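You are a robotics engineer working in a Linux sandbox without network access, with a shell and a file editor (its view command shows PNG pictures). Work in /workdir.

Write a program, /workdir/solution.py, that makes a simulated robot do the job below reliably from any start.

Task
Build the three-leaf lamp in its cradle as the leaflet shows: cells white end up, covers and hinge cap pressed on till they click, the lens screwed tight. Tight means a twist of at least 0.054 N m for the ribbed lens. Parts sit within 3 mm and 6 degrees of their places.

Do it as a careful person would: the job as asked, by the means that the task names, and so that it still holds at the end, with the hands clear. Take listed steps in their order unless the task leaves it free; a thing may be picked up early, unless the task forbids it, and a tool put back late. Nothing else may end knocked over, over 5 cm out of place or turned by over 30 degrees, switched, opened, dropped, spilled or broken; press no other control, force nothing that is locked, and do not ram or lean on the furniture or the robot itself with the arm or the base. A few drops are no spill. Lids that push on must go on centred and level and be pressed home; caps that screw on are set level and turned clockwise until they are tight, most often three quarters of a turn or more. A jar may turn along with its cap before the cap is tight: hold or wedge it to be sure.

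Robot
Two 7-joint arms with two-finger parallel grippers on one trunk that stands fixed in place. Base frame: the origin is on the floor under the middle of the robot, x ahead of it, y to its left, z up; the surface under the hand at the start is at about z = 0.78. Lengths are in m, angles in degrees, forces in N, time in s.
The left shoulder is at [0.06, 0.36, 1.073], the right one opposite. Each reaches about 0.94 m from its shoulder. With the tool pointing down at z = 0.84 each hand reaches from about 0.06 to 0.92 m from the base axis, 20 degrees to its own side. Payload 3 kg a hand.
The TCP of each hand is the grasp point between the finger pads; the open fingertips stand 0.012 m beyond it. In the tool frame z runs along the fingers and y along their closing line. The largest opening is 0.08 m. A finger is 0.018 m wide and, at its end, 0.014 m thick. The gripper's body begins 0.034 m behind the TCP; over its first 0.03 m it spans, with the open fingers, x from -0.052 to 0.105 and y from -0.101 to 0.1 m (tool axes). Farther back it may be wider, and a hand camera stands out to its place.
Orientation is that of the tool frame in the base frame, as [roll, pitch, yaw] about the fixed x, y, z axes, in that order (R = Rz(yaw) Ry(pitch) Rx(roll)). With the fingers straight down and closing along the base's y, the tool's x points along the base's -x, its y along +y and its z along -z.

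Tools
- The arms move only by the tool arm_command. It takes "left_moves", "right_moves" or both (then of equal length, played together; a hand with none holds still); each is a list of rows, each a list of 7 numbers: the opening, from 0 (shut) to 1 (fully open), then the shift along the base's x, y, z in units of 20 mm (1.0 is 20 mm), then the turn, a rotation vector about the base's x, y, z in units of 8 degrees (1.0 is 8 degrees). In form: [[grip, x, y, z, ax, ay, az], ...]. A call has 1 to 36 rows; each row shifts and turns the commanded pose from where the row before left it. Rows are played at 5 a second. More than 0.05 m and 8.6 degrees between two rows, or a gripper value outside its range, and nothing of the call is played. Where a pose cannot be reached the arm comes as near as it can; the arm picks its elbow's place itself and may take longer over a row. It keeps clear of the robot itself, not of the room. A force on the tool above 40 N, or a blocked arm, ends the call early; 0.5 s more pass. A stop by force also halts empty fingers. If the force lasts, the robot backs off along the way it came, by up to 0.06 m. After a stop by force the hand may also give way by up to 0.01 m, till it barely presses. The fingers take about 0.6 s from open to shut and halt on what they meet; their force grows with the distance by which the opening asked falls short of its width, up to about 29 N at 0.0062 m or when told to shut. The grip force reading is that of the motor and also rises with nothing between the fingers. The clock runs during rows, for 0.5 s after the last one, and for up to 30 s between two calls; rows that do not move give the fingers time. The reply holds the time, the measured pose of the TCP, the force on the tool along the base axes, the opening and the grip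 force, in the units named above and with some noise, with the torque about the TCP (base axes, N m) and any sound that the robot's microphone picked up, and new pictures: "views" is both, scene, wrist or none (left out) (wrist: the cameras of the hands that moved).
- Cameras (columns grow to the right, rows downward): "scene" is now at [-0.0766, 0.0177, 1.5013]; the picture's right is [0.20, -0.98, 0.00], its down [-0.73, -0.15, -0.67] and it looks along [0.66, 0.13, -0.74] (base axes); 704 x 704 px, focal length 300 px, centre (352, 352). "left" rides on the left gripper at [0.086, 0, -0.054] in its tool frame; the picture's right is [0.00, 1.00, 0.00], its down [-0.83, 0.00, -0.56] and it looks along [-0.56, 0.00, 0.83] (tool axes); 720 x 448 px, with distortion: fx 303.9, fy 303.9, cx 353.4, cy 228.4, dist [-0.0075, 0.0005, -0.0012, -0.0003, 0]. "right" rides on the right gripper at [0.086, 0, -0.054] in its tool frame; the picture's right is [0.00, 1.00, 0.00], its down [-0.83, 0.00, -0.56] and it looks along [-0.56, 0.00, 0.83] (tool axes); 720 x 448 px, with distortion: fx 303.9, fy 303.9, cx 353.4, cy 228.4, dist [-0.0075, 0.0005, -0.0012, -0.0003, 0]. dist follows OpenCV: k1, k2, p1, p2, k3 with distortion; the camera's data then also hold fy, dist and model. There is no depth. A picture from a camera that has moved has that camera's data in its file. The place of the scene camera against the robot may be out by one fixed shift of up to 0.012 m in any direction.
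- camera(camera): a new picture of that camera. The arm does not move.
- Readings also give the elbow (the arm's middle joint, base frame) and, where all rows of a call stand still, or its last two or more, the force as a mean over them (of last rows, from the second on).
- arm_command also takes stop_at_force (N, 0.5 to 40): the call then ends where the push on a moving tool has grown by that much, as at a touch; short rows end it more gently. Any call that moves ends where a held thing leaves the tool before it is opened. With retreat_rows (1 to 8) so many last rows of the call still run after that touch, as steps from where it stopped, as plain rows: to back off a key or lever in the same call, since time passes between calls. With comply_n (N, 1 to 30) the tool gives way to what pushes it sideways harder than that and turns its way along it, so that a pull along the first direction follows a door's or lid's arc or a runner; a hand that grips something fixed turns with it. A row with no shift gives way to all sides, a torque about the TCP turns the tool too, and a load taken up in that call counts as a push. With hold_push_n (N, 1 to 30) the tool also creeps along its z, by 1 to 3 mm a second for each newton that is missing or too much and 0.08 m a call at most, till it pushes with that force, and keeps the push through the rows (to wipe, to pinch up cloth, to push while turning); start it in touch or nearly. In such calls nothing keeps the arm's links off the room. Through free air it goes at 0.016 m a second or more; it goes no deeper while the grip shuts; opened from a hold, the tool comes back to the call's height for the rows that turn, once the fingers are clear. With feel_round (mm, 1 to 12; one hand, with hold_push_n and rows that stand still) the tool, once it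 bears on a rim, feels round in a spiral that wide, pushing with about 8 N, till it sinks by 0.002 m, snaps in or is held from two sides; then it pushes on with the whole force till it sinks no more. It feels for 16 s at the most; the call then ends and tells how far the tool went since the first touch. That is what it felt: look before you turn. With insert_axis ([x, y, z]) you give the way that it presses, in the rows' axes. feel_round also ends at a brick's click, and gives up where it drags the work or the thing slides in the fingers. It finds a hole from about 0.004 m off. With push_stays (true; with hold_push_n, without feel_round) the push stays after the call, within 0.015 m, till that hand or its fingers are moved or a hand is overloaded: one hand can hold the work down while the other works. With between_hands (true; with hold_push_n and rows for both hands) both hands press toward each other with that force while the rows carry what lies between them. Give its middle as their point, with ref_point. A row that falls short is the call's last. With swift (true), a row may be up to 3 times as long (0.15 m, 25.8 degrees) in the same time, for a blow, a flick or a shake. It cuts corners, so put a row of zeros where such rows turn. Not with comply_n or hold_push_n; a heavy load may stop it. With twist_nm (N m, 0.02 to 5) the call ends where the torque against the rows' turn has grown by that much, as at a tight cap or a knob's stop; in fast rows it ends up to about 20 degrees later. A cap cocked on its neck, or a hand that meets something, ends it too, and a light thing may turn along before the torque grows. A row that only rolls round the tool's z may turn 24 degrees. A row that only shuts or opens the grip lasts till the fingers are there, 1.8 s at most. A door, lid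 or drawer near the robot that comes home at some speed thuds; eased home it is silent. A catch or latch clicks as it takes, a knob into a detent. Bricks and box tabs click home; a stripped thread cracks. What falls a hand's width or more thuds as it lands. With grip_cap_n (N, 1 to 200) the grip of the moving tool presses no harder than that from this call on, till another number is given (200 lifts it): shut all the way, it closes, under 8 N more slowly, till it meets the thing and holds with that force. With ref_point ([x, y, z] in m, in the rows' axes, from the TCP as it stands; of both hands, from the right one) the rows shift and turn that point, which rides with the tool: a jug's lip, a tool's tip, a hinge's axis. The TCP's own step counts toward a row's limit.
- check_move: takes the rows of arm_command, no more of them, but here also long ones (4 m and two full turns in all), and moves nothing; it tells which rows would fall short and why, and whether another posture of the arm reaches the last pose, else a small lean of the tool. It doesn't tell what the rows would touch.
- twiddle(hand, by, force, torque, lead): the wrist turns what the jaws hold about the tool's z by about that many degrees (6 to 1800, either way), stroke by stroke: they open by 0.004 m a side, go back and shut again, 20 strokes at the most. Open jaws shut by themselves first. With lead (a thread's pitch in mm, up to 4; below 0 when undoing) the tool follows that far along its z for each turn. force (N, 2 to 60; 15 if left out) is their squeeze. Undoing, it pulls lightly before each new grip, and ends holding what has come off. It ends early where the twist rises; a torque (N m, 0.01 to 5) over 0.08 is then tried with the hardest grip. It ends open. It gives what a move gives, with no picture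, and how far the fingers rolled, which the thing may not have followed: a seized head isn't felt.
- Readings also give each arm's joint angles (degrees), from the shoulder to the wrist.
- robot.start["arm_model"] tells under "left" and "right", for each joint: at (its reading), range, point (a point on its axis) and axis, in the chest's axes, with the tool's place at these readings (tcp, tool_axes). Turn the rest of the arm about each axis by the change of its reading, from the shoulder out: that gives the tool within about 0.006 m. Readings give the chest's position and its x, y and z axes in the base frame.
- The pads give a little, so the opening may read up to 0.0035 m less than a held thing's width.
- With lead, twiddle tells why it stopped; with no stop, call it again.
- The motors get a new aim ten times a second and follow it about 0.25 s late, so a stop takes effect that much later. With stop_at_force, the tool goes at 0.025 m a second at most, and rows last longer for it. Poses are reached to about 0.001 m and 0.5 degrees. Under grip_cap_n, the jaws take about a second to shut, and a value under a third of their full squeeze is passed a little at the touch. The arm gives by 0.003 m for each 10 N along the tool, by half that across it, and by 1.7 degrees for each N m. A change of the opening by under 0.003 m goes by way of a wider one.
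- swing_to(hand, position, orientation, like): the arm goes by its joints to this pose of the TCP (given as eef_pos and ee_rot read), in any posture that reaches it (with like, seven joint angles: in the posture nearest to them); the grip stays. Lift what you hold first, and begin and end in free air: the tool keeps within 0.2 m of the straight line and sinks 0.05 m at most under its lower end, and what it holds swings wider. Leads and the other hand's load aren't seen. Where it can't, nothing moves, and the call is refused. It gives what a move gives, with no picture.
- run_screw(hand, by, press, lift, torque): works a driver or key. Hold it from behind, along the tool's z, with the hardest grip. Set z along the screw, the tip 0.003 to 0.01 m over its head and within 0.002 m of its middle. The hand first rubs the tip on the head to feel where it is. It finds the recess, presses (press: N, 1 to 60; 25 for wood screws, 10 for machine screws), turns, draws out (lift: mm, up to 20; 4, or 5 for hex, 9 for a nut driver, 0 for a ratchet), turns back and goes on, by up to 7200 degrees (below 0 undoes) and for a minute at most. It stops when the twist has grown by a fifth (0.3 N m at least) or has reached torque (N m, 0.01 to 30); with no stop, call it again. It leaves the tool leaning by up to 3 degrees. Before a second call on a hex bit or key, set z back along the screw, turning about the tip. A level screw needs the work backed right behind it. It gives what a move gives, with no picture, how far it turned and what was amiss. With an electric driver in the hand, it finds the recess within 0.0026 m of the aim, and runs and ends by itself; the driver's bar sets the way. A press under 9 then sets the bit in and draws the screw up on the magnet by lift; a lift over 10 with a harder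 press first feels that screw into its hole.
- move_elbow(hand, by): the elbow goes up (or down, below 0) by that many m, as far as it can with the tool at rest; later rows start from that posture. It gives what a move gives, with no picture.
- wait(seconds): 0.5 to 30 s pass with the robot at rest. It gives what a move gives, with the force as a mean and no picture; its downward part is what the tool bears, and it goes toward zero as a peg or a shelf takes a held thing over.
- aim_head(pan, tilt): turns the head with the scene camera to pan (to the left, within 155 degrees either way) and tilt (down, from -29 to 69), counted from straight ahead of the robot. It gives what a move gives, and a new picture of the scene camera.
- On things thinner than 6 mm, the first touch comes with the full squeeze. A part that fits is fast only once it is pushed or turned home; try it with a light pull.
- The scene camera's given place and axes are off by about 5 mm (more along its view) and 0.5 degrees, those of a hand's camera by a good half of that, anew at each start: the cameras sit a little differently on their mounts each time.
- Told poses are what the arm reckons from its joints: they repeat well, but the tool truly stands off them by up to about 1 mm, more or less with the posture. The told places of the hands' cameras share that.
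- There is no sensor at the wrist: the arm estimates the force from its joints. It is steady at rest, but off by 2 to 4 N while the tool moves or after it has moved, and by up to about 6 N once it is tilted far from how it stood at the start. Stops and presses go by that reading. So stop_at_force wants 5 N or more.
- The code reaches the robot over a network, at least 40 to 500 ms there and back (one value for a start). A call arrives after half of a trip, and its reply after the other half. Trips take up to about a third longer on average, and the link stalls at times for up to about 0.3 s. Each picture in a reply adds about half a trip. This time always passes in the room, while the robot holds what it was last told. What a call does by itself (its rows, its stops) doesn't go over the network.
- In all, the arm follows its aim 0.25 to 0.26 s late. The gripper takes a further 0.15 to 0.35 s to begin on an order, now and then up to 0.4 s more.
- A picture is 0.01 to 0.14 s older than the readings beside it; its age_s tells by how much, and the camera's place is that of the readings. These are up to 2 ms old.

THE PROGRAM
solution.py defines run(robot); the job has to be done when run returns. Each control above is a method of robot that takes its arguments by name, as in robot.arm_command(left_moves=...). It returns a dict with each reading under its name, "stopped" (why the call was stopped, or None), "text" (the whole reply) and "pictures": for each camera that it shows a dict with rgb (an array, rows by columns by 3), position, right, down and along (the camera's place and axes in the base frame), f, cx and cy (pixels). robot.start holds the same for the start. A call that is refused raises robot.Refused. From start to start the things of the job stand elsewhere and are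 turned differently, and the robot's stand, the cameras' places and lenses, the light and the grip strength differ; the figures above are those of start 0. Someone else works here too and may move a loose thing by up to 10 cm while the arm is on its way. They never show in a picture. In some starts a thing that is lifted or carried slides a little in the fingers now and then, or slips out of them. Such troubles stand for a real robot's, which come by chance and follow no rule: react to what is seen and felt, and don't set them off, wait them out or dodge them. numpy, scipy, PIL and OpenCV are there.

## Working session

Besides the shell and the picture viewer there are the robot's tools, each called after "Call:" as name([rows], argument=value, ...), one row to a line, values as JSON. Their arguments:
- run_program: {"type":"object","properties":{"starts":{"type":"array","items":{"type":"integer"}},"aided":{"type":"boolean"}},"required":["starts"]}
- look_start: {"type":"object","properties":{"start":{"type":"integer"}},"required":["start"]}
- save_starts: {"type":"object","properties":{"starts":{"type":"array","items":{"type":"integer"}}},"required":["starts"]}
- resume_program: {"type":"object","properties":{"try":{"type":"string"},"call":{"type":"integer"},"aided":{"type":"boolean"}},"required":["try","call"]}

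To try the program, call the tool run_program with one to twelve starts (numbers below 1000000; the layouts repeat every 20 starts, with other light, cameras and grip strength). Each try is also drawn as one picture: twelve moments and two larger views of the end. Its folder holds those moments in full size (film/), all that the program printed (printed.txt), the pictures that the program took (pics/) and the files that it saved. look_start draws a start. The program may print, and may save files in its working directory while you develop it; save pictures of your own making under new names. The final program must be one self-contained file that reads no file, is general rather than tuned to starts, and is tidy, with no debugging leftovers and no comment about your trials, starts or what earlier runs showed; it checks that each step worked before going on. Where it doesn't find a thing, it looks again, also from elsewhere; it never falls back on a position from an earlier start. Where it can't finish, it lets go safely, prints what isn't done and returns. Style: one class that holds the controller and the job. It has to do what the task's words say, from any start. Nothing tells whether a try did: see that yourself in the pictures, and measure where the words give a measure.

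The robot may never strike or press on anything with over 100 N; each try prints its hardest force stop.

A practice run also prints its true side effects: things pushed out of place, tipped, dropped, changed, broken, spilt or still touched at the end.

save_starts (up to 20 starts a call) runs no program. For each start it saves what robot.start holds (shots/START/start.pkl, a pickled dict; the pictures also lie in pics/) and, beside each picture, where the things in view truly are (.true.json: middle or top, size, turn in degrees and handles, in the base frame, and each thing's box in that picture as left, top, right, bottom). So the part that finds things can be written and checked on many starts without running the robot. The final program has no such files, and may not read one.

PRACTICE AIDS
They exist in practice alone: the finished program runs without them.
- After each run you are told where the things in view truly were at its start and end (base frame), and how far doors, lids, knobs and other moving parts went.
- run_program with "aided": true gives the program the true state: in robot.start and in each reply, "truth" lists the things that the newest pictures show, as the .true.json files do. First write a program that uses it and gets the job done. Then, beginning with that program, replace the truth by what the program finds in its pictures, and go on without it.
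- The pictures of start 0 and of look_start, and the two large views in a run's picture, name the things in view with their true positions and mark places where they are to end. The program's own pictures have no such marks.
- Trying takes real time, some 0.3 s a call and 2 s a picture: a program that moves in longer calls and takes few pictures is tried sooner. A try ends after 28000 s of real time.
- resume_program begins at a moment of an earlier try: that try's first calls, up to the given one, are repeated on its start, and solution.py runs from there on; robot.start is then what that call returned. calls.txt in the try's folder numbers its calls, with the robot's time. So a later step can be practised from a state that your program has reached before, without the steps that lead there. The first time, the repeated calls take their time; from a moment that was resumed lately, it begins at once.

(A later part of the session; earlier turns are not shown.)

```bash
cd /workdir && ls && cat mk.sh && wc -l src/* dev/wrap.py && cat dev/wrap.py
```

```text
__pycache__
dev
mk.sh
pics
runs
shots
solution.py
src
start0
v
#!/bin/bash
# usage: mk.sh dev [max setbacks] [stop at kind] | final
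cd /workdir
cat src/[a-f]_*.py > solution.py
if [ "$1" = dev ]; then echo "MAX_SETBACKS = ${2:-3}; STOP_AT = '${3}'" >> solution.py; cat dev/wrap.py >> solution.py; fi
python -m py_compile solution.py && wc -l solution.py
  237 src/a_geom.py
  117 src/b_models.py
  191 src/c_vision.py
  188 src/d_detect.py
  316 src/e_plan.py
  625 src/f_job.py
  107 dev/wrap.py
 1781 total


# ======================= development wrapper
import pickle, time, traceback, sys
np.set_printoptions(precision=1, suppress=True, linewidth=200)
T0 = time.time()
_log = open("log.txt", "w")
def L(*a): print(*a, file=_log, flush=True)
def six(T): return np.r_[T[:3, 3], rotvec(T)]
def tyaw(T): return "(%.1f %.1f %.1f | yaw %.1f tilt %.1f)" % (*T[:3, 3], heading(T[:3, 0]), angle_between(T[:3, 2], UP))
def bbc(item):
    if item.kind == "hub": return centre(item)
    return carry(item.pose, (item.form.low + item.form.high) / 2)
class Spy:
    def __init__(s, robot): s.r = robot; s.start = robot.start; s.Refused = robot.Refused; s.n = 0; s.truth = []; s.t = 0
    def __getattr__(s, name):
        def call(**kw):
            s.n += 1
            try: r = getattr(s.r, name)(**kw)
            except s.Refused as e:
                L("   refused", name, str(e)[:300]); raise
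            s.t = r.get("time_s", s.t)
            if name == "camera": s.truth = r.get("truth") or []
            if name == "check_move":
                if "fall short" in r["text"]: L("   check:", r["text"][:18], r["text"].split("(", 1)[-1][:110].replace("\n", " / "))
            elif name != "camera":
                h = kw.get("hand") or ("left" if "left_moves" in kw else "right")
                if r.get("stopped") or r.get("heard") or kw.get("stop_at_force", 9) != 9 or name != "arm_command":
                    L("   #%d %s %s" % (s.n, name, h), np.array(r[h + "_eef_pos"]) * 1000, "F", r[h + "_ft_force"], "w", r[h + "_width"], "stop:", str(r.get("stopped")).replace("the force on the tool changed by as much as was asked", "F").split("; the c")[0][:90], "heard:", r.get("heard"))
                    if name == "twiddle": L("     ", [l for l in r["text"].split("\n") if not l.startswith(("left", "right", "chest", "head"))], r[h + "_ft_torque"])
            return r
        return call
class Dev(LampBuilder):
    shots = 0
    def tr(s, item):
        name = item.kind
        c = [t for t in s.robot.truth if t["name"].split()[-1] == name]
        if not c: return ""
        t = min(c, key=lambda t: norm(np.array(t["centre"]) * 1000 - bbc(item)))
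        if name == "hub":
            t = dict(t); t["centre"] = np.array(t["centre"]) - 0.0065 * np.array([np.cos(np.radians(t["yaw"] + 90)), np.sin(np.radians(t["yaw"] + 90)), 0])
        return "e-t %s y%s t%s" % (bbc(item) - np.array(t["centre"]) * 1000, t.get("yaw"), t.get("tilt"))
    def look(s, hand):
        v = super().look(hand); s.shots += 1
        pic = {k: v.picture[k] for k in v.picture}
        ser = lambda it: (it.kind, it.pose.copy())
        pickle.dump(dict(pic=pic, tool=v.tool, hand=hand, mount=s.mount[hand], gain=s.gain[hand], truth=s.robot.truth, call=s.robot.n, width=s.width(hand),
                         other=(s.tool(OTHER[hand]), s.width(OTHER[hand])), station=[ser(i) for i in s.station], loose=[ser(i) for i in s.loose],
                         built={k: ser(i) for k, i in s.built.items()}, held={k: ser(i) for k, i in s.held.items()}, caller=sys._getframe(2).f_code.co_name + "." + sys._getframe(1).f_code.co_name),
                    open("v%03d.pkl" % s.shots, "wb"))
        return v
    def find_station(s):
        super().find_station()
        L("cradle", tyaw(s.cradle.pose), "t", s.robot.t, "cpu %.0f" % time.process_time())
        for it in s.loose: L("  ", it.kind, "%.2f" % it.merit, tyaw(it.pose))
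    def locate(s, kind, *a):
        r = super().locate(kind, *a); p = r[0]
        L("  located v%d" % s.shots, kind, "%.2f" % p.merit, "flat" * p.flat, tyaw(p.pose), s.tr(p)); return r
    def plan(s, *a):
        t = time.process_time(); q = super().plan(*a)
        if not q: L("  no plan"); return q
        p = q.pick
        L("  plan", q.route, p.hand, "cost %.2f" % q.cost, "grip", p.grip.pose[:3, 3], p.grip.pose[:3, 2], "cam %.1f" % p.grip.pose[0, 0], "twist", rotvec(inv(p.grip.pose) @ p.grip.take).round(), "w", p.grip.width, "open %.0f" % p.opening, "drop", getattr(getattr(q.onward, "place", None), "drop", None), "cpu %.0f" % (time.process_time() - t)); return q
    def grasp(s, hand, part, *a):
        try: super().grasp(hand, part, *a)
        finally: L("  grasp v%d" % s.shots, tyaw(part.pose), s.tr(part), "width %.1f" % s.width(hand))
    def choose(s, hand, places):
        p = super().choose(hand, places); s._place = p; return p
    def drag(s, *a):
        L("  drag"); return super().drag(*a)
    def press(s, hand, point, force):
        L("  press", point, force); return super().press(hand, point, force)
    def hand_over(s, *a):
        L("  hand over"); return super().hand_over(*a)
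    def set_down(s, *a):
        L("  set down"); super().set_down(*a); L("   at", tyaw(s.loose[-1].pose))
    def register(s, hand, *a):
        b = s.bias[hand].copy(); v = super().register(hand, *a)
        s._reg = "bias %s hub %s" % (s.bias[hand], six(s.play.get(("hub", 0), np.eye(4)))[3:]); return v
    def measure_held(s, hand, view):
        b = s.held[hand].pose.copy(); p = super().measure_held(hand, view)
        it = thing(s.held[hand].kind, s.held[hand].form, p)
        L("   held v%d" % s.shots, "change", six(s.held[hand].pose @ inv(b)), "to place", tyaw(inv(shift(z=-getattr(s._place, "drop", 0)) @ s._place.pose) @ p) if hasattr(s, "_place") else "", s.tr(it), getattr(s, "_reg", "")); return p
    def move(s, hand, *corners, **kw):
        try: return super().move(hand, *corners, **kw)
        except Setback:
            L("   miss", s.tool(hand)[:3, 3] - corners[-1][:3, 3], six(inv(corners[-1]) @ s.tool(hand))[3:], "goal", corners[-1][:3, 3], "lean/yaw", rotvec(facing(-corners[-1][:3, 2])), round(yaw_of(corners[-1])), s.reply[hand + "_joint angles"], s.reply[hand + "_ft_force"], "w", s.width(hand)); raise
    def inspect(s, key, *a):
        r = super().inspect(key, *a); seat = s.seat(*key) @ s.placing.turn
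        L("  inspect v%d" % s.shots, "%.2f" % r.merit, tyaw(inv(seat) @ r.pose), "misfit %.1f %.1f" % misfit(r, seat), s.tr(r), s._reg); return r
    def persist(s, step, *a):
        L("==", step.__name__, a, "call", s.robot.n, "t", s.robot.t, "cpu %.0f" % time.process_time(), "v", s.shots)
        if a and a[0] == globals().get("STOP_AT"): raise KeyboardInterrupt
        def logged(*a):
            try: step(*a)
            except Setback as e:
                L("  SETBACK", e, "call", s.robot.n, "v", s.shots); s.setbacks = getattr(s, "setbacks", 0) + 1
                if s.setbacks >= MAX_SETBACKS: raise KeyboardInterrupt
                raise
        return super().persist(logged, *a)
def run(robot):
    d = Dev(Spy(robot))
    try: d.build()
    except KeyboardInterrupt: print("dev stop")
    except Exception: L(traceback.format_exc()); print(traceback.format_exc()[-600:])
    L("final", [(t["name"].split()[-1], t["centre"], t.get("yaw"), t.get("tilt")) for t in d.robot.truth][:0], "real %.0f" % (time.time() - T0))
    L("end call", d.robot.n, "t", d.robot.t, "cpu %.0f" % time.process_time())
```

```bash
cd /workdir && cat src/f_job.py
```

```text
# ---------------------------------------------------------------- the job

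class Setback(Exception):
    """Something did not work out; the job looks again and tries anew."""


class LampBuilder:
    """Drives the two arms and keeps track of where everything is."""

    def __init__(self, robot):
        self.robot, self.reply = robot, robot.start
        self.bias = {hand: np.zeros(3) for hand in SIDE}
        self.aim = {hand: self.tool(hand) for hand in SIDE}
        self.opening = dict.fromkeys(SIDE, 80.0)
        self.gain = dict.fromkeys(SIDE, np.ones(3))
        self.mount = dict.fromkeys(SIDE, shift(86, 0, -54) @ turn("z", 90) @ turn("x", -34.23))
        self.held = {}
        self.cradle = None
        self.station, self.loose, self.built, self.play = [], [], {}, {}
        self.last_seen = {}
        self.placing = None

    # ------------------------------------------------------------ moving

    def tool(self, hand):
        pose = shift(*(1000 * np.array(self.reply[hand + "_eef_pos"]) + self.bias[hand]))
        pose[:3, :3] = Rotation.from_euler("xyz", self.reply[hand + "_ee_rot"], degrees=True).as_matrix()
        return pose

    def width(self, hand):
        return 1000 * self.reply[hand + "_width"]

    def world(self, *without):
        return [item for item in [*self.station, *self.built.values(), *self.loose] if all(item is not one for one in without)]

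    def in_hand(self, hand, tool):
        return [thing(item.kind, item.form, tool @ item.pose) for holder, item in self.held.items() if holder == hand]

    def path(self, hand, corners, count=None):
        """The poses of the rows that lead from the present aim through the corners, with a halt at each."""
        joints, poses = self.reply[hand + "_joint angles"], [self.aim[hand]]
        yaw = SIDE[hand] * (joints[6] - joints[0] - joints[2])
        yaw += wrap(yaw_of(poses[0]) - yaw)
        for corner in corners:
            steps, yaw = between(hand, poses[-1], yaw, corner, count)
            poses += steps + steps[-1:] * (not count)
        return poses

    def rows(self, hand, poses):
        return [[self.opening[hand] / 80, *((b[:3, 3] - a[:3, 3]) / 20).tolist(), *(rotvec(b @ inv(a)) / 8).tolist()]
                for a, b in zip(poses, poses[1:])]

    def reaches(self, hand, corners):
        rows = self.rows(hand, self.path(hand, corners, 36 // len(corners)))
        return "fall short" not in self.robot.check_move(**{hand + "_moves": rows})["text"]

    def move(self, hand, *corners, force=None, again=True):
        """Moves in straight lines; with a force, only till it touches. Tells whether it got there."""
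        rows = self.rows(hand, self.path(hand, corners))
        options = {"stop_at_force": force} if force else {}
        for first in range(0, len(rows), 36):
            self.reply = self.robot.arm_command(**{hand + "_moves": rows[first:first + 36]}, **options)
            if self.reply["stopped"]:
                break
        goal, tool, stopped = corners[-1], self.tool(hand), self.reply["stopped"]
        if stopped:
            way = unit(goal[:3, 3] - self.aim[hand][:3, 3])
            goal = shift(*(way * (way @ (tool[:3, 3] - goal[:3, 3])))) @ goal
        miss = inv(goal) @ tool
        astray = norm(rotvec(miss)) > 2.5 or norm(miss[:3, 3]) > 3
        if not astray:
            self.aim[hand] = goal @ shift(*(0.25 * miss[:3, 3])) @ spin(0.25 * rotvec(miss))
        else:
            pressing = not stopped and norm(self.reply[hand + "_ft_force"]) > 7
            self.aim[hand] = goal if pressing else tool
        self.check_hold(hand)
        if force or not (stopped or astray):
            return not (stopped or astray)
        if again and not stopped:
            return self.move(hand, goal, again=False)
        raise Setback(f"the {hand} hand did not get where it was sent ({stopped})")

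    def ease(self, hand, *corners):
        """Moves slowly where nothing should be met."""
        if not self.move(hand, *corners, force=9):
            raise Setback(f"the {hand} hand met something on its way")

    def check_hold(self, hand):
        item = self.held.get(hand)
        if item and self.width(hand) < max(item.width - 6, 2):
            self.last_seen[item.kind] = self.tool(hand)[:3, 3]
            del self.held[hand]
            raise Setback(f"the {item.kind} slipped out of the fingers")

    def grip(self, hand, opening):
        self.opening[hand] = min(float(opening), 80.0)
        self.reply = self.robot.arm_command(**{hand + "_moves": self.rows(hand, [self.aim[hand]] * 2)})

    def travel(self, hand, goal):
        """Goes up, across and down to the goal, no higher than it takes to pass over everything."""
        start = self.aim[hand]
        things = self.world() + hand_things(self.aim[OTHER[hand]], 80)
        opening = max(self.opening[hand], self.width(hand))

        def free(pose):
            loads = (carry(item.pose, item.form.skin) for item in self.in_hand(hand, pose))
            return min(hand_room(pose, opening, things, 20), *(clearance(load, things, 20) for load in loads), 20) > 17

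        for height in max(start[2, 3], goal[2, 3]) + np.arange(0, 260, 20):
            corners = [placed(pose, (*pose[:2, 3], height)) for pose in (start, goal)]
            if all(free(pose) for pose in self.path(hand, corners) if pose[2, 3] > height - 0.01):
                break
        self.move(hand, *[corner for corner, pose in zip(corners, (start, goal)) if height > pose[2, 3] + 1], goal)

    def park(self, hand):
        goal = shift(400, 520 * SIDE[hand], 1130) @ DOWN
        if norm(self.aim[hand][:3, 3] - goal[:3, 3]) > 20:
            self.travel(hand, goal)

    def hands_for(self, point):
        """The hands that may work at the point, each with a cost."""
        return {hand: norm(point[:2] - (60, 360 * side)) / 300 + 0.3 * (self.aim[hand][2, 3] > 1100)
                for hand, side in SIDE.items() if side * point[1] > -200}

    def nearest_hand(self, point):
        """The hand best placed for the point; the other one makes way."""
        hands = self.hands_for(point)
        hand = min(hands, key=hands.get)
        self.park(OTHER[hand])
        return hand

    # ------------------------------------------------------------ looking

    def view(self, hand, picture, tool):
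        view = make_view(picture, tool @ self.mount[hand], self.gain[hand])
        view.tool, view.picture, view.hand = tool, picture, hand
        view.fingers = hand_things(tool, self.width(hand))[:1] + hand_things(self.tool(OTHER[hand]), self.width(OTHER[hand]))
        return view

    def look(self, hand):
        return self.view(hand, self.robot.camera(camera=hand)["pictures"][hand], self.tool(hand))

    def look_from(self, hand, pose):
        self.opening[hand] = 80.0
        self.travel(hand, pose)
        return self.look(hand)

    def find_station(self):
        """Finds the board with the cradle, and calibrates both hand cameras on the way."""
        views = []
        for x, y in ((470, 220), (600, 260), (470, 520), (330, 260)):
            views += [self.look_from(hand, shift(x, y * side, 1130) @ DOWN) for hand, side in SIDE.items()]
            board = find_board(views)
            rivals = [fit([thing(kind, FORMS[kind], board @ turn("z", yaw) @ shift(x=-24)) for kind in ("cradle", "board")],
                          views, [], (8, 8, 4, 0.2, 0.2, 1.5)) for yaw in (0, 180)]
            best = max(rivals, key=lambda result: result.support)
            if best.support > 0.25:
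                break
        else:
            raise Setback("the cradle is nowhere to be seen")
        self.set_station(best.items[0].pose)
        survey = []
        for hand in ("right", "left"):
            survey += self.calibrate(hand, [view for view in views if view.hand == hand])
        leaflet = thing("leaflet", FORMS["leaflet"], self.cradle.pose @ shift(172, 20, -8))
        self.station += fit([leaflet], survey, self.station, (12, 40, 0.3, 0.05, 0.05, 2)).items
        self.scan(survey, list(COUNT))

    def set_station(self, pose):
        pose = shift(*pose[:3, 3]) @ turn("z", heading(pose[:3, 0]))
        self.station = [thing(kind, FORMS[kind], pose) for kind in ("cradle", "board", "holders", "bench", "rails", "surroundings")]
        self.cradle = self.station[0]

    def calibrate(self, hand, earlier):
        """Works out the camera's colour cast and mount from the finger pads and the level cradle.

        Gives two views of that hand's half of the bench.
        """
        side, origin = SIDE[hand], self.cradle.pose
        self.park(OTHER[hand])
        poses = [origin @ shift(-30, side * y, 272) @ DOWN for y in (360, 140)]
        poses += [shift(*origin[:3, 3]) @ turn("z", -side * yaw) @ shift(-45, 0, 180) @ DOWN for yaw in (0, 60, 120)]
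        shots = [self.look_from(hand, pose) for pose in poses]
        self.gain[hand] = board_gain(shots[:2], origin)
        views = [self.view(hand, shot.picture, shot.tool) for shot in shots + earlier]

        def fit_pads(spread):
            own = [Record(**{**vars(view), "eye": self.mount[hand], "fingers": []}) for view in views]
            self.set_mount(hand, views, inv(fit([thing("pads", FORMS["pads"], np.eye(4))], own, [], spread).motion))

        fit_pads((3, 3, 4, 0.02, 0.02, 0.02))
        cradle = fit([self.cradle], views[2:5], [], (5, 5, 3, 0.5, 0.5, 1)).items[0]
        self.set_station(cradle.pose)
        tilts = [rotvec(inv(view.tool) @ inv(fit([self.cradle], [view], [], (2, 2, 2, 0.5, 0.5, 0.5)).motion) @ view.tool)
                 for view in views[2:5]]
        self.set_mount(hand, views, spin(np.median(tilts, axis=0) * (1, 1, 0)))
        fit_pads((0.7, 0.7, 0.7, 0.01, 0.01, 0.5))
        self.set_station(fit([self.cradle], views[2:5], [], (1.5, 1.5, 1.5, 0.01, 0.01, 0.5)).items[0].pose)
        return views[:2]

    def set_mount(self, hand, views, correction):
        self.mount[hand] = correction @ self.mount[hand]
        for view in views:
            view.eye = view.tool @ self.mount[hand]

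    def on_bench(self, point):
        x, y, _ = carry(inv(self.cradle.pose), point)
        return -132 < x < 320 and -570 < y < 700

    def levels(self, view, pixel):
        """The heights on which a part that shows at this pixel may lie: the bench, the board or the cradle."""
        top, levels = self.cradle.pose[2, 3], []
        point = at_height(view, pixel, top + 10)
        x, y, _ = carry(inv(self.cradle.pose), point)
        if self.on_bench(point):
            levels.append(top if -110 < x < 160 and abs(y) < 395 else top - 8)
        if self.built and norm(at_height(view, pixel, top + 85)[:2] - self.cradle.pose[:2, 3]) < 135:
            levels.append(top + 78)
        return levels

    def scan(self, views, wanted):
        """Brings the loose parts up to date with the views, and looks for more of the wanted kinds."""
        wanted = set(wanted)
        for item in list(self.loose):
            if all(in_frame(view, project(view, centre(item)), 30) for view in views):
                others = self.world(item)
                signs = [evidence(view, COLOURS[item.form.main], others) for view in views]
                fresh = judged(item, views, signs, others, views[0].eye[:3, 3], item.flat)
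                if item.kind in wanted or fresh.merit < item.merit - 0.2:
                    fresh = best_variant(fresh, views, signs, others, views[0].eye[:3, 3])
                if fresh.merit > 0.55:
                    item.pose, item.merit, item.flat = fresh.pose, fresh.merit, fresh.flat
                elif fresh.shown > 0.5:
                    self.loose = [other for other in self.loose if other is not item]
                    self.last_seen[item.kind] = centre(item)
                    wanted.add(item.kind)
        missing = [kind for kind in COUNT if (kind, COUNT[kind] - 1) not in self.built]
        for colour in sorted({FORMS[kind].main for kind in wanted}, key=lambda colour: COLOURS[colour] == "white"):
            kinds = [kind for kind in missing if FORMS[kind].main == colour]
            found = find_parts(views, COLOURS[colour], kinds, self.world(), self.levels)
            self.loose += [item for item in found if self.on_bench(centre(item))]
        kept = []
        for item in sorted(self.loose, key=lambda item: -item.merit):
            rivals = kept + [other for other in self.built.values() if other.kind == item.kind]
            if all(max(overlap(item, other), overlap(other, item)) < 0.15 for other in rivals):
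                kept.append(item)
        self.loose = kept

    def look_around(self, point, kind, yaw=0):
        """Scans the place from two sides, near by, and gives the two views."""
        hand, views = self.nearest_hand(point), []
        for side in (1, -1):
            pose = shift(*point[:2], max(point[2] + 125, 930)) @ turn("z", yaw) @ shift(-35, 45 * side * SIDE[hand]) @ DOWN
            while strain(hand, pose) == np.inf or hand_room(pose, 80, self.world(), 25) < 20:
                pose = shift(*(15 * unit((300, 200 * SIDE[hand], 1100) - pose[:3, 3]))) @ pose
            views.append(self.look_from(hand, pose))
        self.scan(views, [kind])
        return views

    def locate(self, kind, seat):
        """A loose part of that kind, just seen from near by, with the views that show it."""
        spots = [carry(self.cradle.pose, (x, y, 0)) for x in (-40, 160) for y in (-440, -220, 0, 220, 440)]
        spots.sort(key=lambda spot: norm(spot - self.last_seen.get(kind, seat[:3, 3])))
        spots = [(spot, yaw) for yaw in (0, -60) for spot in spots]
        if kind in self.last_seen:
            spots.insert(0, (self.last_seen[kind] * (1, 1, 0), 0))
        for _ in range(30):
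            parts = [item for item in self.loose if item.kind == kind]
            if parts:
                part = max(parts, key=lambda item: item.merit - 0.3 * item.refusals + (norm(item.pose[:3, 3] - seat[:3, 3]) < 50))
                point = centre(part)
                views = self.look_around(point, kind)
                near = [item for item in self.loose if item.kind == kind and norm(centre(item) - point) < 30 and item.merit > 0.55]
                if near:
                    return max(near, key=lambda item: item.merit), views
                self.loose = [item for item in self.loose if item is not part]
            elif spots:
                spot, yaw = spots.pop(0)
                self.look_around(spot, kind, yaw)
        raise Setback(f"no {kind} is to be found")

    def register(self, hand, others=()):
        """Takes a view, corrects the hand's place by where the cradle shows in it, and follows the lamp's play."""
        view = self.look(hand)
        others = [*others, *self.in_hand(hand, view.tool)]
        result = fit([self.cradle], [view], self.world(self.cradle) + others, (0.5, 0.5, 0.5, 0.005, 0.005, 0.005))
        if result.support > 0.3:
            correction = view.tool[:3, 3] - carry(result.motion, view.tool[:3, 3])
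< truncated lines 291-337 >
...eturn by_family(partial(best_placement, seat_places(kind, seat), things))

    def routes(self, part, seat):
        """Straight to the seat, by way of the other hand, by way of a free spot for a new grip, or just out into the open."""
        things, board = self.world(part), self.cradle.pose
        seating = self.seating(part.kind, seat, things)
        upright, spots = upright_places(part.kind, board, self.world()), free_spots(part.kind, board, self.world())
        return [("direct", seating),
                ("over", by_family(lambda *hold: next(handovers(part.kind, seating, things, *hold), NO_WAY))),
                ("aside", by_family(partial(best_placement, upright, things))),
                ("aside", by_family(lambda hand, grip: best_placement(loose_places(part, grip, spots), things, hand, grip)))]

    def plan(self, part, seat):
        """The best way to pick the part up and go on with it that the arm can follow, if there is any."""
        for plan in picks(part, self.hands_for(centre(part)), self.world(part), self.routes(part, seat)):
            self.park(OTHER[plan.pick.hand])
            heights = ((plan.pick.pose, (60, 0, 120)), (plan.onward.pose, (60, 0)))
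            if self.reaches(plan.pick.hand, [shift(z=up) @ pose for pose, ups in heights for up in ups]):
                return plan
        part.refusals += 1
        return None

    def drag(self, part):
        """Drags a part that no hand can grip where it lies into the open."""
        for way in islice(drags(part, self.hands_for(centre(part)), self.world(part)), 12):
            self.park(OTHER[way.hand])
            if self.reaches(way.hand, [shift(z=60) @ way.pose, way.pose, shift(*way.step) @ way.pose]):
                break
        else:
            raise Setback(f"no hand can get at the {part.kind}")
        hand, self.opening[way.hand] = way.hand, 0.0
        self.travel(hand, shift(z=25) @ way.pose)
        self.move(hand, shift(z=-12) @ way.pose, force=6)
        self.move(hand, shift(*(way.step - 1.5 * UP)) @ self.aim[hand], force=20)
        part.pose = shift(*(self.tool(hand) - way.pose)[:2, 3]) @ part.pose
        self.move(hand, shift(z=40) @ self.aim[hand])

    def grasp(self, hand, part, grip, views, beyond=0):
        """From just in front of the part: makes sure that it is still there, and shuts the fingers on it."""
        view, others = self.look(hand), self.world(part)
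        freedom = np.array((1.5, 1.5, 0.2, 0.15, 0.15, 2) if part.flat else (1.5, 1.5, 1.5, 2, 2, 2))
        check = fit(fit([part], [view] + views, others, freedom).items, [view], others, freedom / 4)
        if check.support < 0.35:
            raise Setback(f"the {part.kind} is not where it was")
        part.pose = check.items[0].pose
        goal = part.pose @ grip.take
        self.move(hand, goal @ shift(z=-30))
        self.move(hand, goal @ shift(z=beyond), force=6 if beyond else 8)
        if norm(self.tool(hand)[:3, 3] - goal[:3, 3]) > 3.5:
            raise Setback(f"the fingers met something on their way to the {part.kind}")
        self.grip(hand, 0)
        if self.width(hand) > grip.width + 1:
            self.grip(hand, 0)
        if not -4 < self.width(hand) - grip.width < 2:
            raise Setback(f"the fingers did not shut on the {part.kind} as they should")
        self.loose = [item for item in self.loose if item is not part]
        self.held[hand] = thing(part.kind, part.form, inv(grip.pose))
        self.held[hand].width = grip.width

    def hold(self, hand):
        """The grip that the hand now has on its part."""
        return Record(pose=inv(self.held[hand].pose), width=self.held[hand].width)

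    def let_go(self, hand):
        """Opens the fingers a little and draws back; gives the part as it was left."""
        item = self.in_hand(hand, self.tool(hand))[0]
        self.grip(hand, self.held.pop(hand).width + 7)
        self.move(hand, self.aim[hand] @ shift(z=-30))
        return item

    def choose(self, hand, places):
        """The best of the places to which the hand can bring its part."""
        for way in islice(placements(places, self.world(), hand, self.hold(hand)), 12):
            if self.reaches(hand, [shift(z=60) @ way.pose, way.pose]):
                return way.place
        raise Setback(f"the {hand} hand finds no way to put the {self.held[hand].kind} down")

    def set_down(self, hand):
        """Puts the held part by on a free spot, the right way up if it can."""
        item, board = self.held[hand], self.cradle.pose
        loose = loose_places(item, self.hold(hand), free_spots(item.kind, board, self.world()))
        place = self.choose(hand, upright_places(item.kind, board, self.world()) + loose)
        self.travel(hand, shift(z=45) @ place.pose @ inv(item.pose))
        with suppress(Setback):
            self.measure_held(hand, self.look(hand))
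        self.move(hand, shift(z=30) @ place.pose @ inv(item.pose))
        self.move(hand, shift(z=-3) @ place.pose @ inv(item.pose), force=6)
        self.loose.append(self.let_go(hand))

    def hand_over(self, giver, seat):
        """Passes the held part to the other hand, in a grip with which that one can seat it."""
        kind, taker, things = self.held[giver].kind, OTHER[giver], self.world()
        self.measure_held(giver, self.look(giver))
        for way in islice(handovers(kind, self.seating(kind, seat, things), things, giver, self.hold(giver)), 12):
            if self.reaches(giver, [way.pose]) and self.reaches(taker, [way.taking @ shift(z=-110), way.taking]):
                break
        else:
            raise Setback(f"the hands find no way to pass the {kind} on")
        self.travel(giver, way.pose)
        part = thing(kind, FORMS[kind], self.measure_held(giver, self.look(giver)))
        self.opening[taker] = min(way.grip.width + 14, 80)
        self.travel(taker, part.pose @ way.grip.pose @ shift(z=-110))
        self.move(taker, part.pose @ way.grip.pose @ shift(z=-45))
        self.grasp(taker, part, way.grip, [])
        self.let_go(giver)
        self.move(giver, self.aim[giver] @ shift(z=-80))
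        self.park(giver)
        return taker

    def fetch(self, kind, seat):
        """Gets a part into a hand that can seat it, and gives that hand."""
        for _ in range(4):
            part, views = self.locate(kind, seat)
            plan = self.plan(part, seat)
            if not plan:
                self.drag(part)
                continue
            hand, self.opening[plan.pick.hand] = plan.pick.hand, plan.pick.opening
            self.travel(hand, plan.pick.pose @ shift(z=-45))
            by_its_tab = kind == "strip" and part.pose[2, 2] > 0
            self.grasp(hand, part, plan.pick.grip, views, 2 * by_its_tab)
            self.move(hand, shift(z=40) @ self.aim[hand])
            if plan.route != "aside":
                return hand if plan.route == "direct" else self.hand_over(hand, seat)
            self.set_down(hand)
        raise Setback(f"no good grip on the {kind} is to be had")

    def insert(self, hand, key):
        """Brings the held part over its seat by sight and lowers it in by feel."""
        kind, rules = key[0], FITTING[key[0]]

        def goal(height, nudge=(0, 0)):
            return self.seat(*key) @ shift(*nudge, height) @ place.turn @ inv(self.held[hand].pose)

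        def offset():
            pose = self.measure_held(hand, self.register(hand))
            return inv(self.seat(*key)) @ pose @ inv(place.turn)

        for _ in range(3):
            place = self.choose(hand, seat_places(kind, self.seat(*key)))
            self.travel(hand, goal(rules.entry + 28))
            offset()
            if hand_room(goal(place.drop), self.held[hand].width + 7, self.world()) > 0:
                break
        self.placing = Record(hand=hand, turn=place.turn, snapped=False, expected=self.seat(*key) @ place.turn)
        for nudge in ((0, 0), (0, 0), (0, 0.6), (0, -0.6), (0.6, 0), (-0.6, 0)):
            self.ease(hand, goal(rules.entry + 12, nudge), goal(rules.entry + 6, nudge))
            offset()
            for height in (3, 2.5, 3, 2.5):
                self.ease(hand, goal(rules.entry + height, nudge))
                if norm((carry(offset(), rules.tip) - rules.tip)[:2] - nudge) < rules.aim:
                    break
            self.move(hand, goal(place.drop or -rules.beyond, nudge), force=rules.force)
            self.placing.snapped = kind in SNAPS and self.clicked()
            proud = 0 if self.placing.snapped else misfit(thing(kind, FORMS[kind], offset()), np.eye(4))[1]
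            if proud < place.drop + rules.slack:
                return
            self.move(hand, shift(z=rules.entry + 12 - min(proud, rules.entry)) @ self.aim[hand])
            offset()
        raise Setback(f"the {kind} does not go into its place")

    def clicked(self):
        return any(sound in str(self.reply.get("heard", "")) for sound in ("snap", "click"))

    def press(self, hand, point, force):
        """Presses down on the point with the shut fingers. Tells whether something snapped home."""
        top = shift(*(point + 12 * UP)) @ turn("z", yaw_of(self.aim[hand])) @ DOWN
        self.opening[hand] = 0.0
        self.travel(hand, shift(z=25) @ top)
        self.move(hand, shift(z=-6 - force / 2) @ top, force=force)
        snapped = self.clicked()
        self.move(hand, shift(z=25) @ top)
        return snapped

    def settle_hub(self):
        """Presses the hub back into its socket if it has been tipped."""
        if norm(rotvec(self.play.get(("hub", 0), np.eye(4)))[:2]) > 2.4:
            top = max(carry(item.pose, item.form.corners)[:, 2].max() for item in self.built.values())
            point = np.array([*self.cradle.pose[:2, 3], top])
            self.press(self.nearest_hand(point), point, 10)
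            self.play["hub", 0] = np.eye(4)
            self.arrange()

    def inspect(self, key, yaws):
        """Looks at the seat from above with the hand at these yaws, and gives the part as it shows there."""
        kind, hand, views = key[0], self.placing.hand, []
        self.opening[hand] = 80.0
        for yaw in yaws:
            seat = self.seat(*key) @ self.placing.turn
            self.travel(hand, placed(turn("z", yaw) @ DOWN, carry(seat, (0, 0, FORMS[kind].high[2] + 60))))
            views.append(self.register(hand, [thing(kind, FORMS[kind], seat)]))
        seat = self.seat(*key) @ self.placing.turn
        starts = ((seat, (0.7, 0.7, 0.4, 0.7, 0.7, 1.2)), (self.placing.expected, (2, 2, 3, 4, 4, 3)),
                  (shift(z=5) @ seat, (2, 2, 4, 8, 8, 4)))
        result = best_fit([fit([thing(kind, FORMS[kind], pose)], views, self.world(), spread) for pose, spread in starts])
        item = result.items[0]
        item.merit = result.support
        return item

    def confirm(self, key):
        """Checks that the part sits in its seat, and presses it home if it stands proud."""
        kind, placing = key[0], self.placing
        easy = easy_yaw(placing.hand, self.seat(*key))
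        for attempt in range(4):
            item = self.inspect(key, (easy + 50, easy - 50) if attempt else (yaw_of(self.aim[placing.hand]),))
            aside, proud = misfit(item, self.seat(*key) @ placing.turn)
            in_line = item.merit > 0.3 and aside < 3
            if in_line and proud < 2 and (placing.snapped or kind not in SNAPS):
                self.placing = None
                self.built[key] = item
                self.play[key] = inv(self.seat(*key)) @ item.pose @ inv(placing.turn) if kind in PLAY else np.eye(4)
                self.arrange()
                return
            if in_line and kind in ("hub", "cell", *SNAPS):
                top = carry(item.pose, item.form.high * UP)
                placing.snapped = self.press(placing.hand, top, 30 if kind in SNAPS else 10) or proud < 1
            elif attempt:
                break
        self.placing, self.last_seen[kind] = None, centre(item)
        self.loose += [item] * (item.merit > 0.4)
        raise Setback(f"the {kind} does not sit right")

    def install(self, kind, index):
        """Fetches a part, seats it and checks it."""
        if not self.held and not self.placing:
            self.settle_hub()
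        if self.held or not self.placing:
            hand = next(iter(self.held), None) or self.fetch(kind, self.seat(kind, index))
            self.insert(hand, (kind, index))
            self.placing.expected = self.let_go(hand).pose
        self.confirm((kind, index))

    def screw_lens(self):
        """Turns the lens down on its thread till it is tight."""
        cap = self.built["cap", 0].pose
        hand = self.nearest_hand(cap[:3, 3])
        goal = placed(turn("z", easy_yaw(hand, cap)) @ DOWN, carry(cap, (0, 0, 40)))
        self.opening[hand] = 66.0
        self.travel(hand, shift(z=45) @ goal)
        self.register(hand)
        self.ease(hand, placed(goal, carry(self.built["cap", 0].pose, (0, 0, 40))))
        for _ in range(4):
            self.reply = self.robot.twiddle(hand=hand, by=600, force=15, torque=0.11, lead=2.0)
            self.aim[hand] = self.tool(hand)
            if "twist" in str(self.reply["stopped"]):
                break
        else:
            raise Setback("the lens does not get tight")
        self.move(hand, shift(z=40) @ self.aim[hand])

    def recover(self):
        """After a setback: lifts the hands clear, and puts by what they still hold."""
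        for hand in SIDE:
            if hand not in self.held and (self.aim[hand][2, 3] < 960 or self.held):
                self.grip(hand, self.width(hand) + 7)
                self.move(hand, self.aim[hand] @ shift(z=-35))
        for hand in list(self.held):
            self.placing = None
            self.park(OTHER[hand])
            self.move(hand, shift(z=25) @ self.aim[hand])
            self.set_down(hand)

    def persist(self, step, *arguments):
        """Does a step, over again after each setback. Tells whether it was done."""
        for _ in range(7):
            try:
                step(*arguments)
                return True
            except (Setback, self.robot.Refused) as setback:
                print("setback:", setback)
            for _ in range(3):
                with suppress(Setback, self.robot.Refused):
                    self.recover()
                    break
        return False

    def build(self):
        steps = [("finding the cradle", self.find_station)]
        steps += [(f"{kind} {index + 1} of {count}", self.install, kind, index) for kind, count in COUNT.items() for index in range(count)]
        steps += [("screwing the lens tight", self.screw_lens)]
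        while steps and self.persist(*steps[0][1:]):
            steps.pop(0)
        for hand in SIDE:
            self.persist(self.park, hand)
        print("not done: " + ", ".join(step[0] for step in steps) if steps else "the lamp is built")


def run(robot):
    LampBuilder(robot).build()
```

```bash
cd /workdir && sed -n 283,342p src/f_job.py
```

```text
    def register(self, hand, others=()):
        """Takes a view, corrects the hand's place by where the cradle shows in it, and follows the lamp's play."""
        view = self.look(hand)
        others = [*others, *self.in_hand(hand, view.tool)]
        result = fit([self.cradle], [view], self.world(self.cradle) + others, (0.5, 0.5, 0.5, 0.005, 0.005, 0.005))
        if result.support > 0.3:
            correction = view.tool[:3, 3] - carry(result.motion, view.tool[:3, 3])
            self.bias[hand] = self.bias[hand] + correction
            self.aim[hand], view.eye, view.tool = (shift(*correction) @ pose for pose in (self.aim[hand], view.eye, view.tool))
        for (kind, index), base in self.built.items():
            if kind in PLAY:
                play, self.play[kind, index] = self.play.get((kind, index), np.eye(4)), np.eye(4)
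                self.arrange()
                group = [base] + [self.built[rider, index] for rider in PLAY[kind].riders if (rider, index) in self.built]
                result = fit(group, [view], self.world(*group) + others, PLAY[kind].spread, base.pose, carry(base.pose, PLAY[kind].pivot))
                fresh = inv(base.pose) @ result.items[0].pose
                plain = result.shown > 0.45 or (result.length > 220 and norm(rotvec(inv(play) @ fresh)) > 1.3)
                self.play[kind, index] = fresh if plain and result.support > 0.35 else play
        self.arrange()
        return view

    def arrange(self):
        for key, item in self.built.items():
            item.pose = self.seat(*key) @ self.play.get(key, np.eye(4))

    def measure_held(self, hand, view):
        """Updates how the part sits in the fingers, and gives its pose."""
        item = self.in_hand(hand, view.tool)[0]
        result = best_fit([fit([item], [view], self.world(), spread, view.tool, view.tool[:3, 3])
                           for spread in ((1.2, 0.6, 1.2, 3, 2.4, 2), (4, 0.6, 4, 6, 8, 3), (10, 0.6, 10, 3, 20, 2))])
        if result.support < 0.25:
            raise Setback(f"the {item.kind} does not show in the fingers as it should")
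        self.held[hand].pose = inv(view.tool) @ result.items[0].pose
        return result.items[0].pose

    # ------------------------------------------------------------ handling parts

    def seat(self, kind, index):
        """Where the part belongs, going by how the parts before it truly sit."""
        cradle, arm = self.cradle.pose, turn("z", 120 * index)
        if kind == "hub":
            return cradle @ shift(z=8.6)
        hub = self.built["hub", 0].pose
        if kind == "cell":
            return hub @ arm @ turn("z", 60) @ shift(14.5, 0, 36)
        if kind == "leaf":
            pin, fence = carry(inv(cradle) @ hub @ arm, (34.1, 0, 68.5)), carry(arm, (114, 0, 0))
            return cradle @ shift(*pin[:2], 69.2) @ turn("z", heading(pin - fence)) @ shift(x=-50.8)
        base, z = {"strip": (("leaf", index), 3), "cover": (("leaf", index), 9), "cap": (("hub", 0), 73), "lens": (("cap", 0), 23.5)}[kind]
        return self.built[base].pose @ shift(z=z)

    def seating(self, kind, seat, things):
        """A function that gives the best way for a hand with a grip to seat the part."""
        return by_family(partial(best_placement, seat_places(kind, seat), things))

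    def routes(self, part, seat):
        """Straight to the seat, by way of the other hand, by way of a free spot for a new grip, or just out into the open."""
        things, board = self.world(part), self.cradle.pose
        seating = self.seating(part.kind, seat, things)
```

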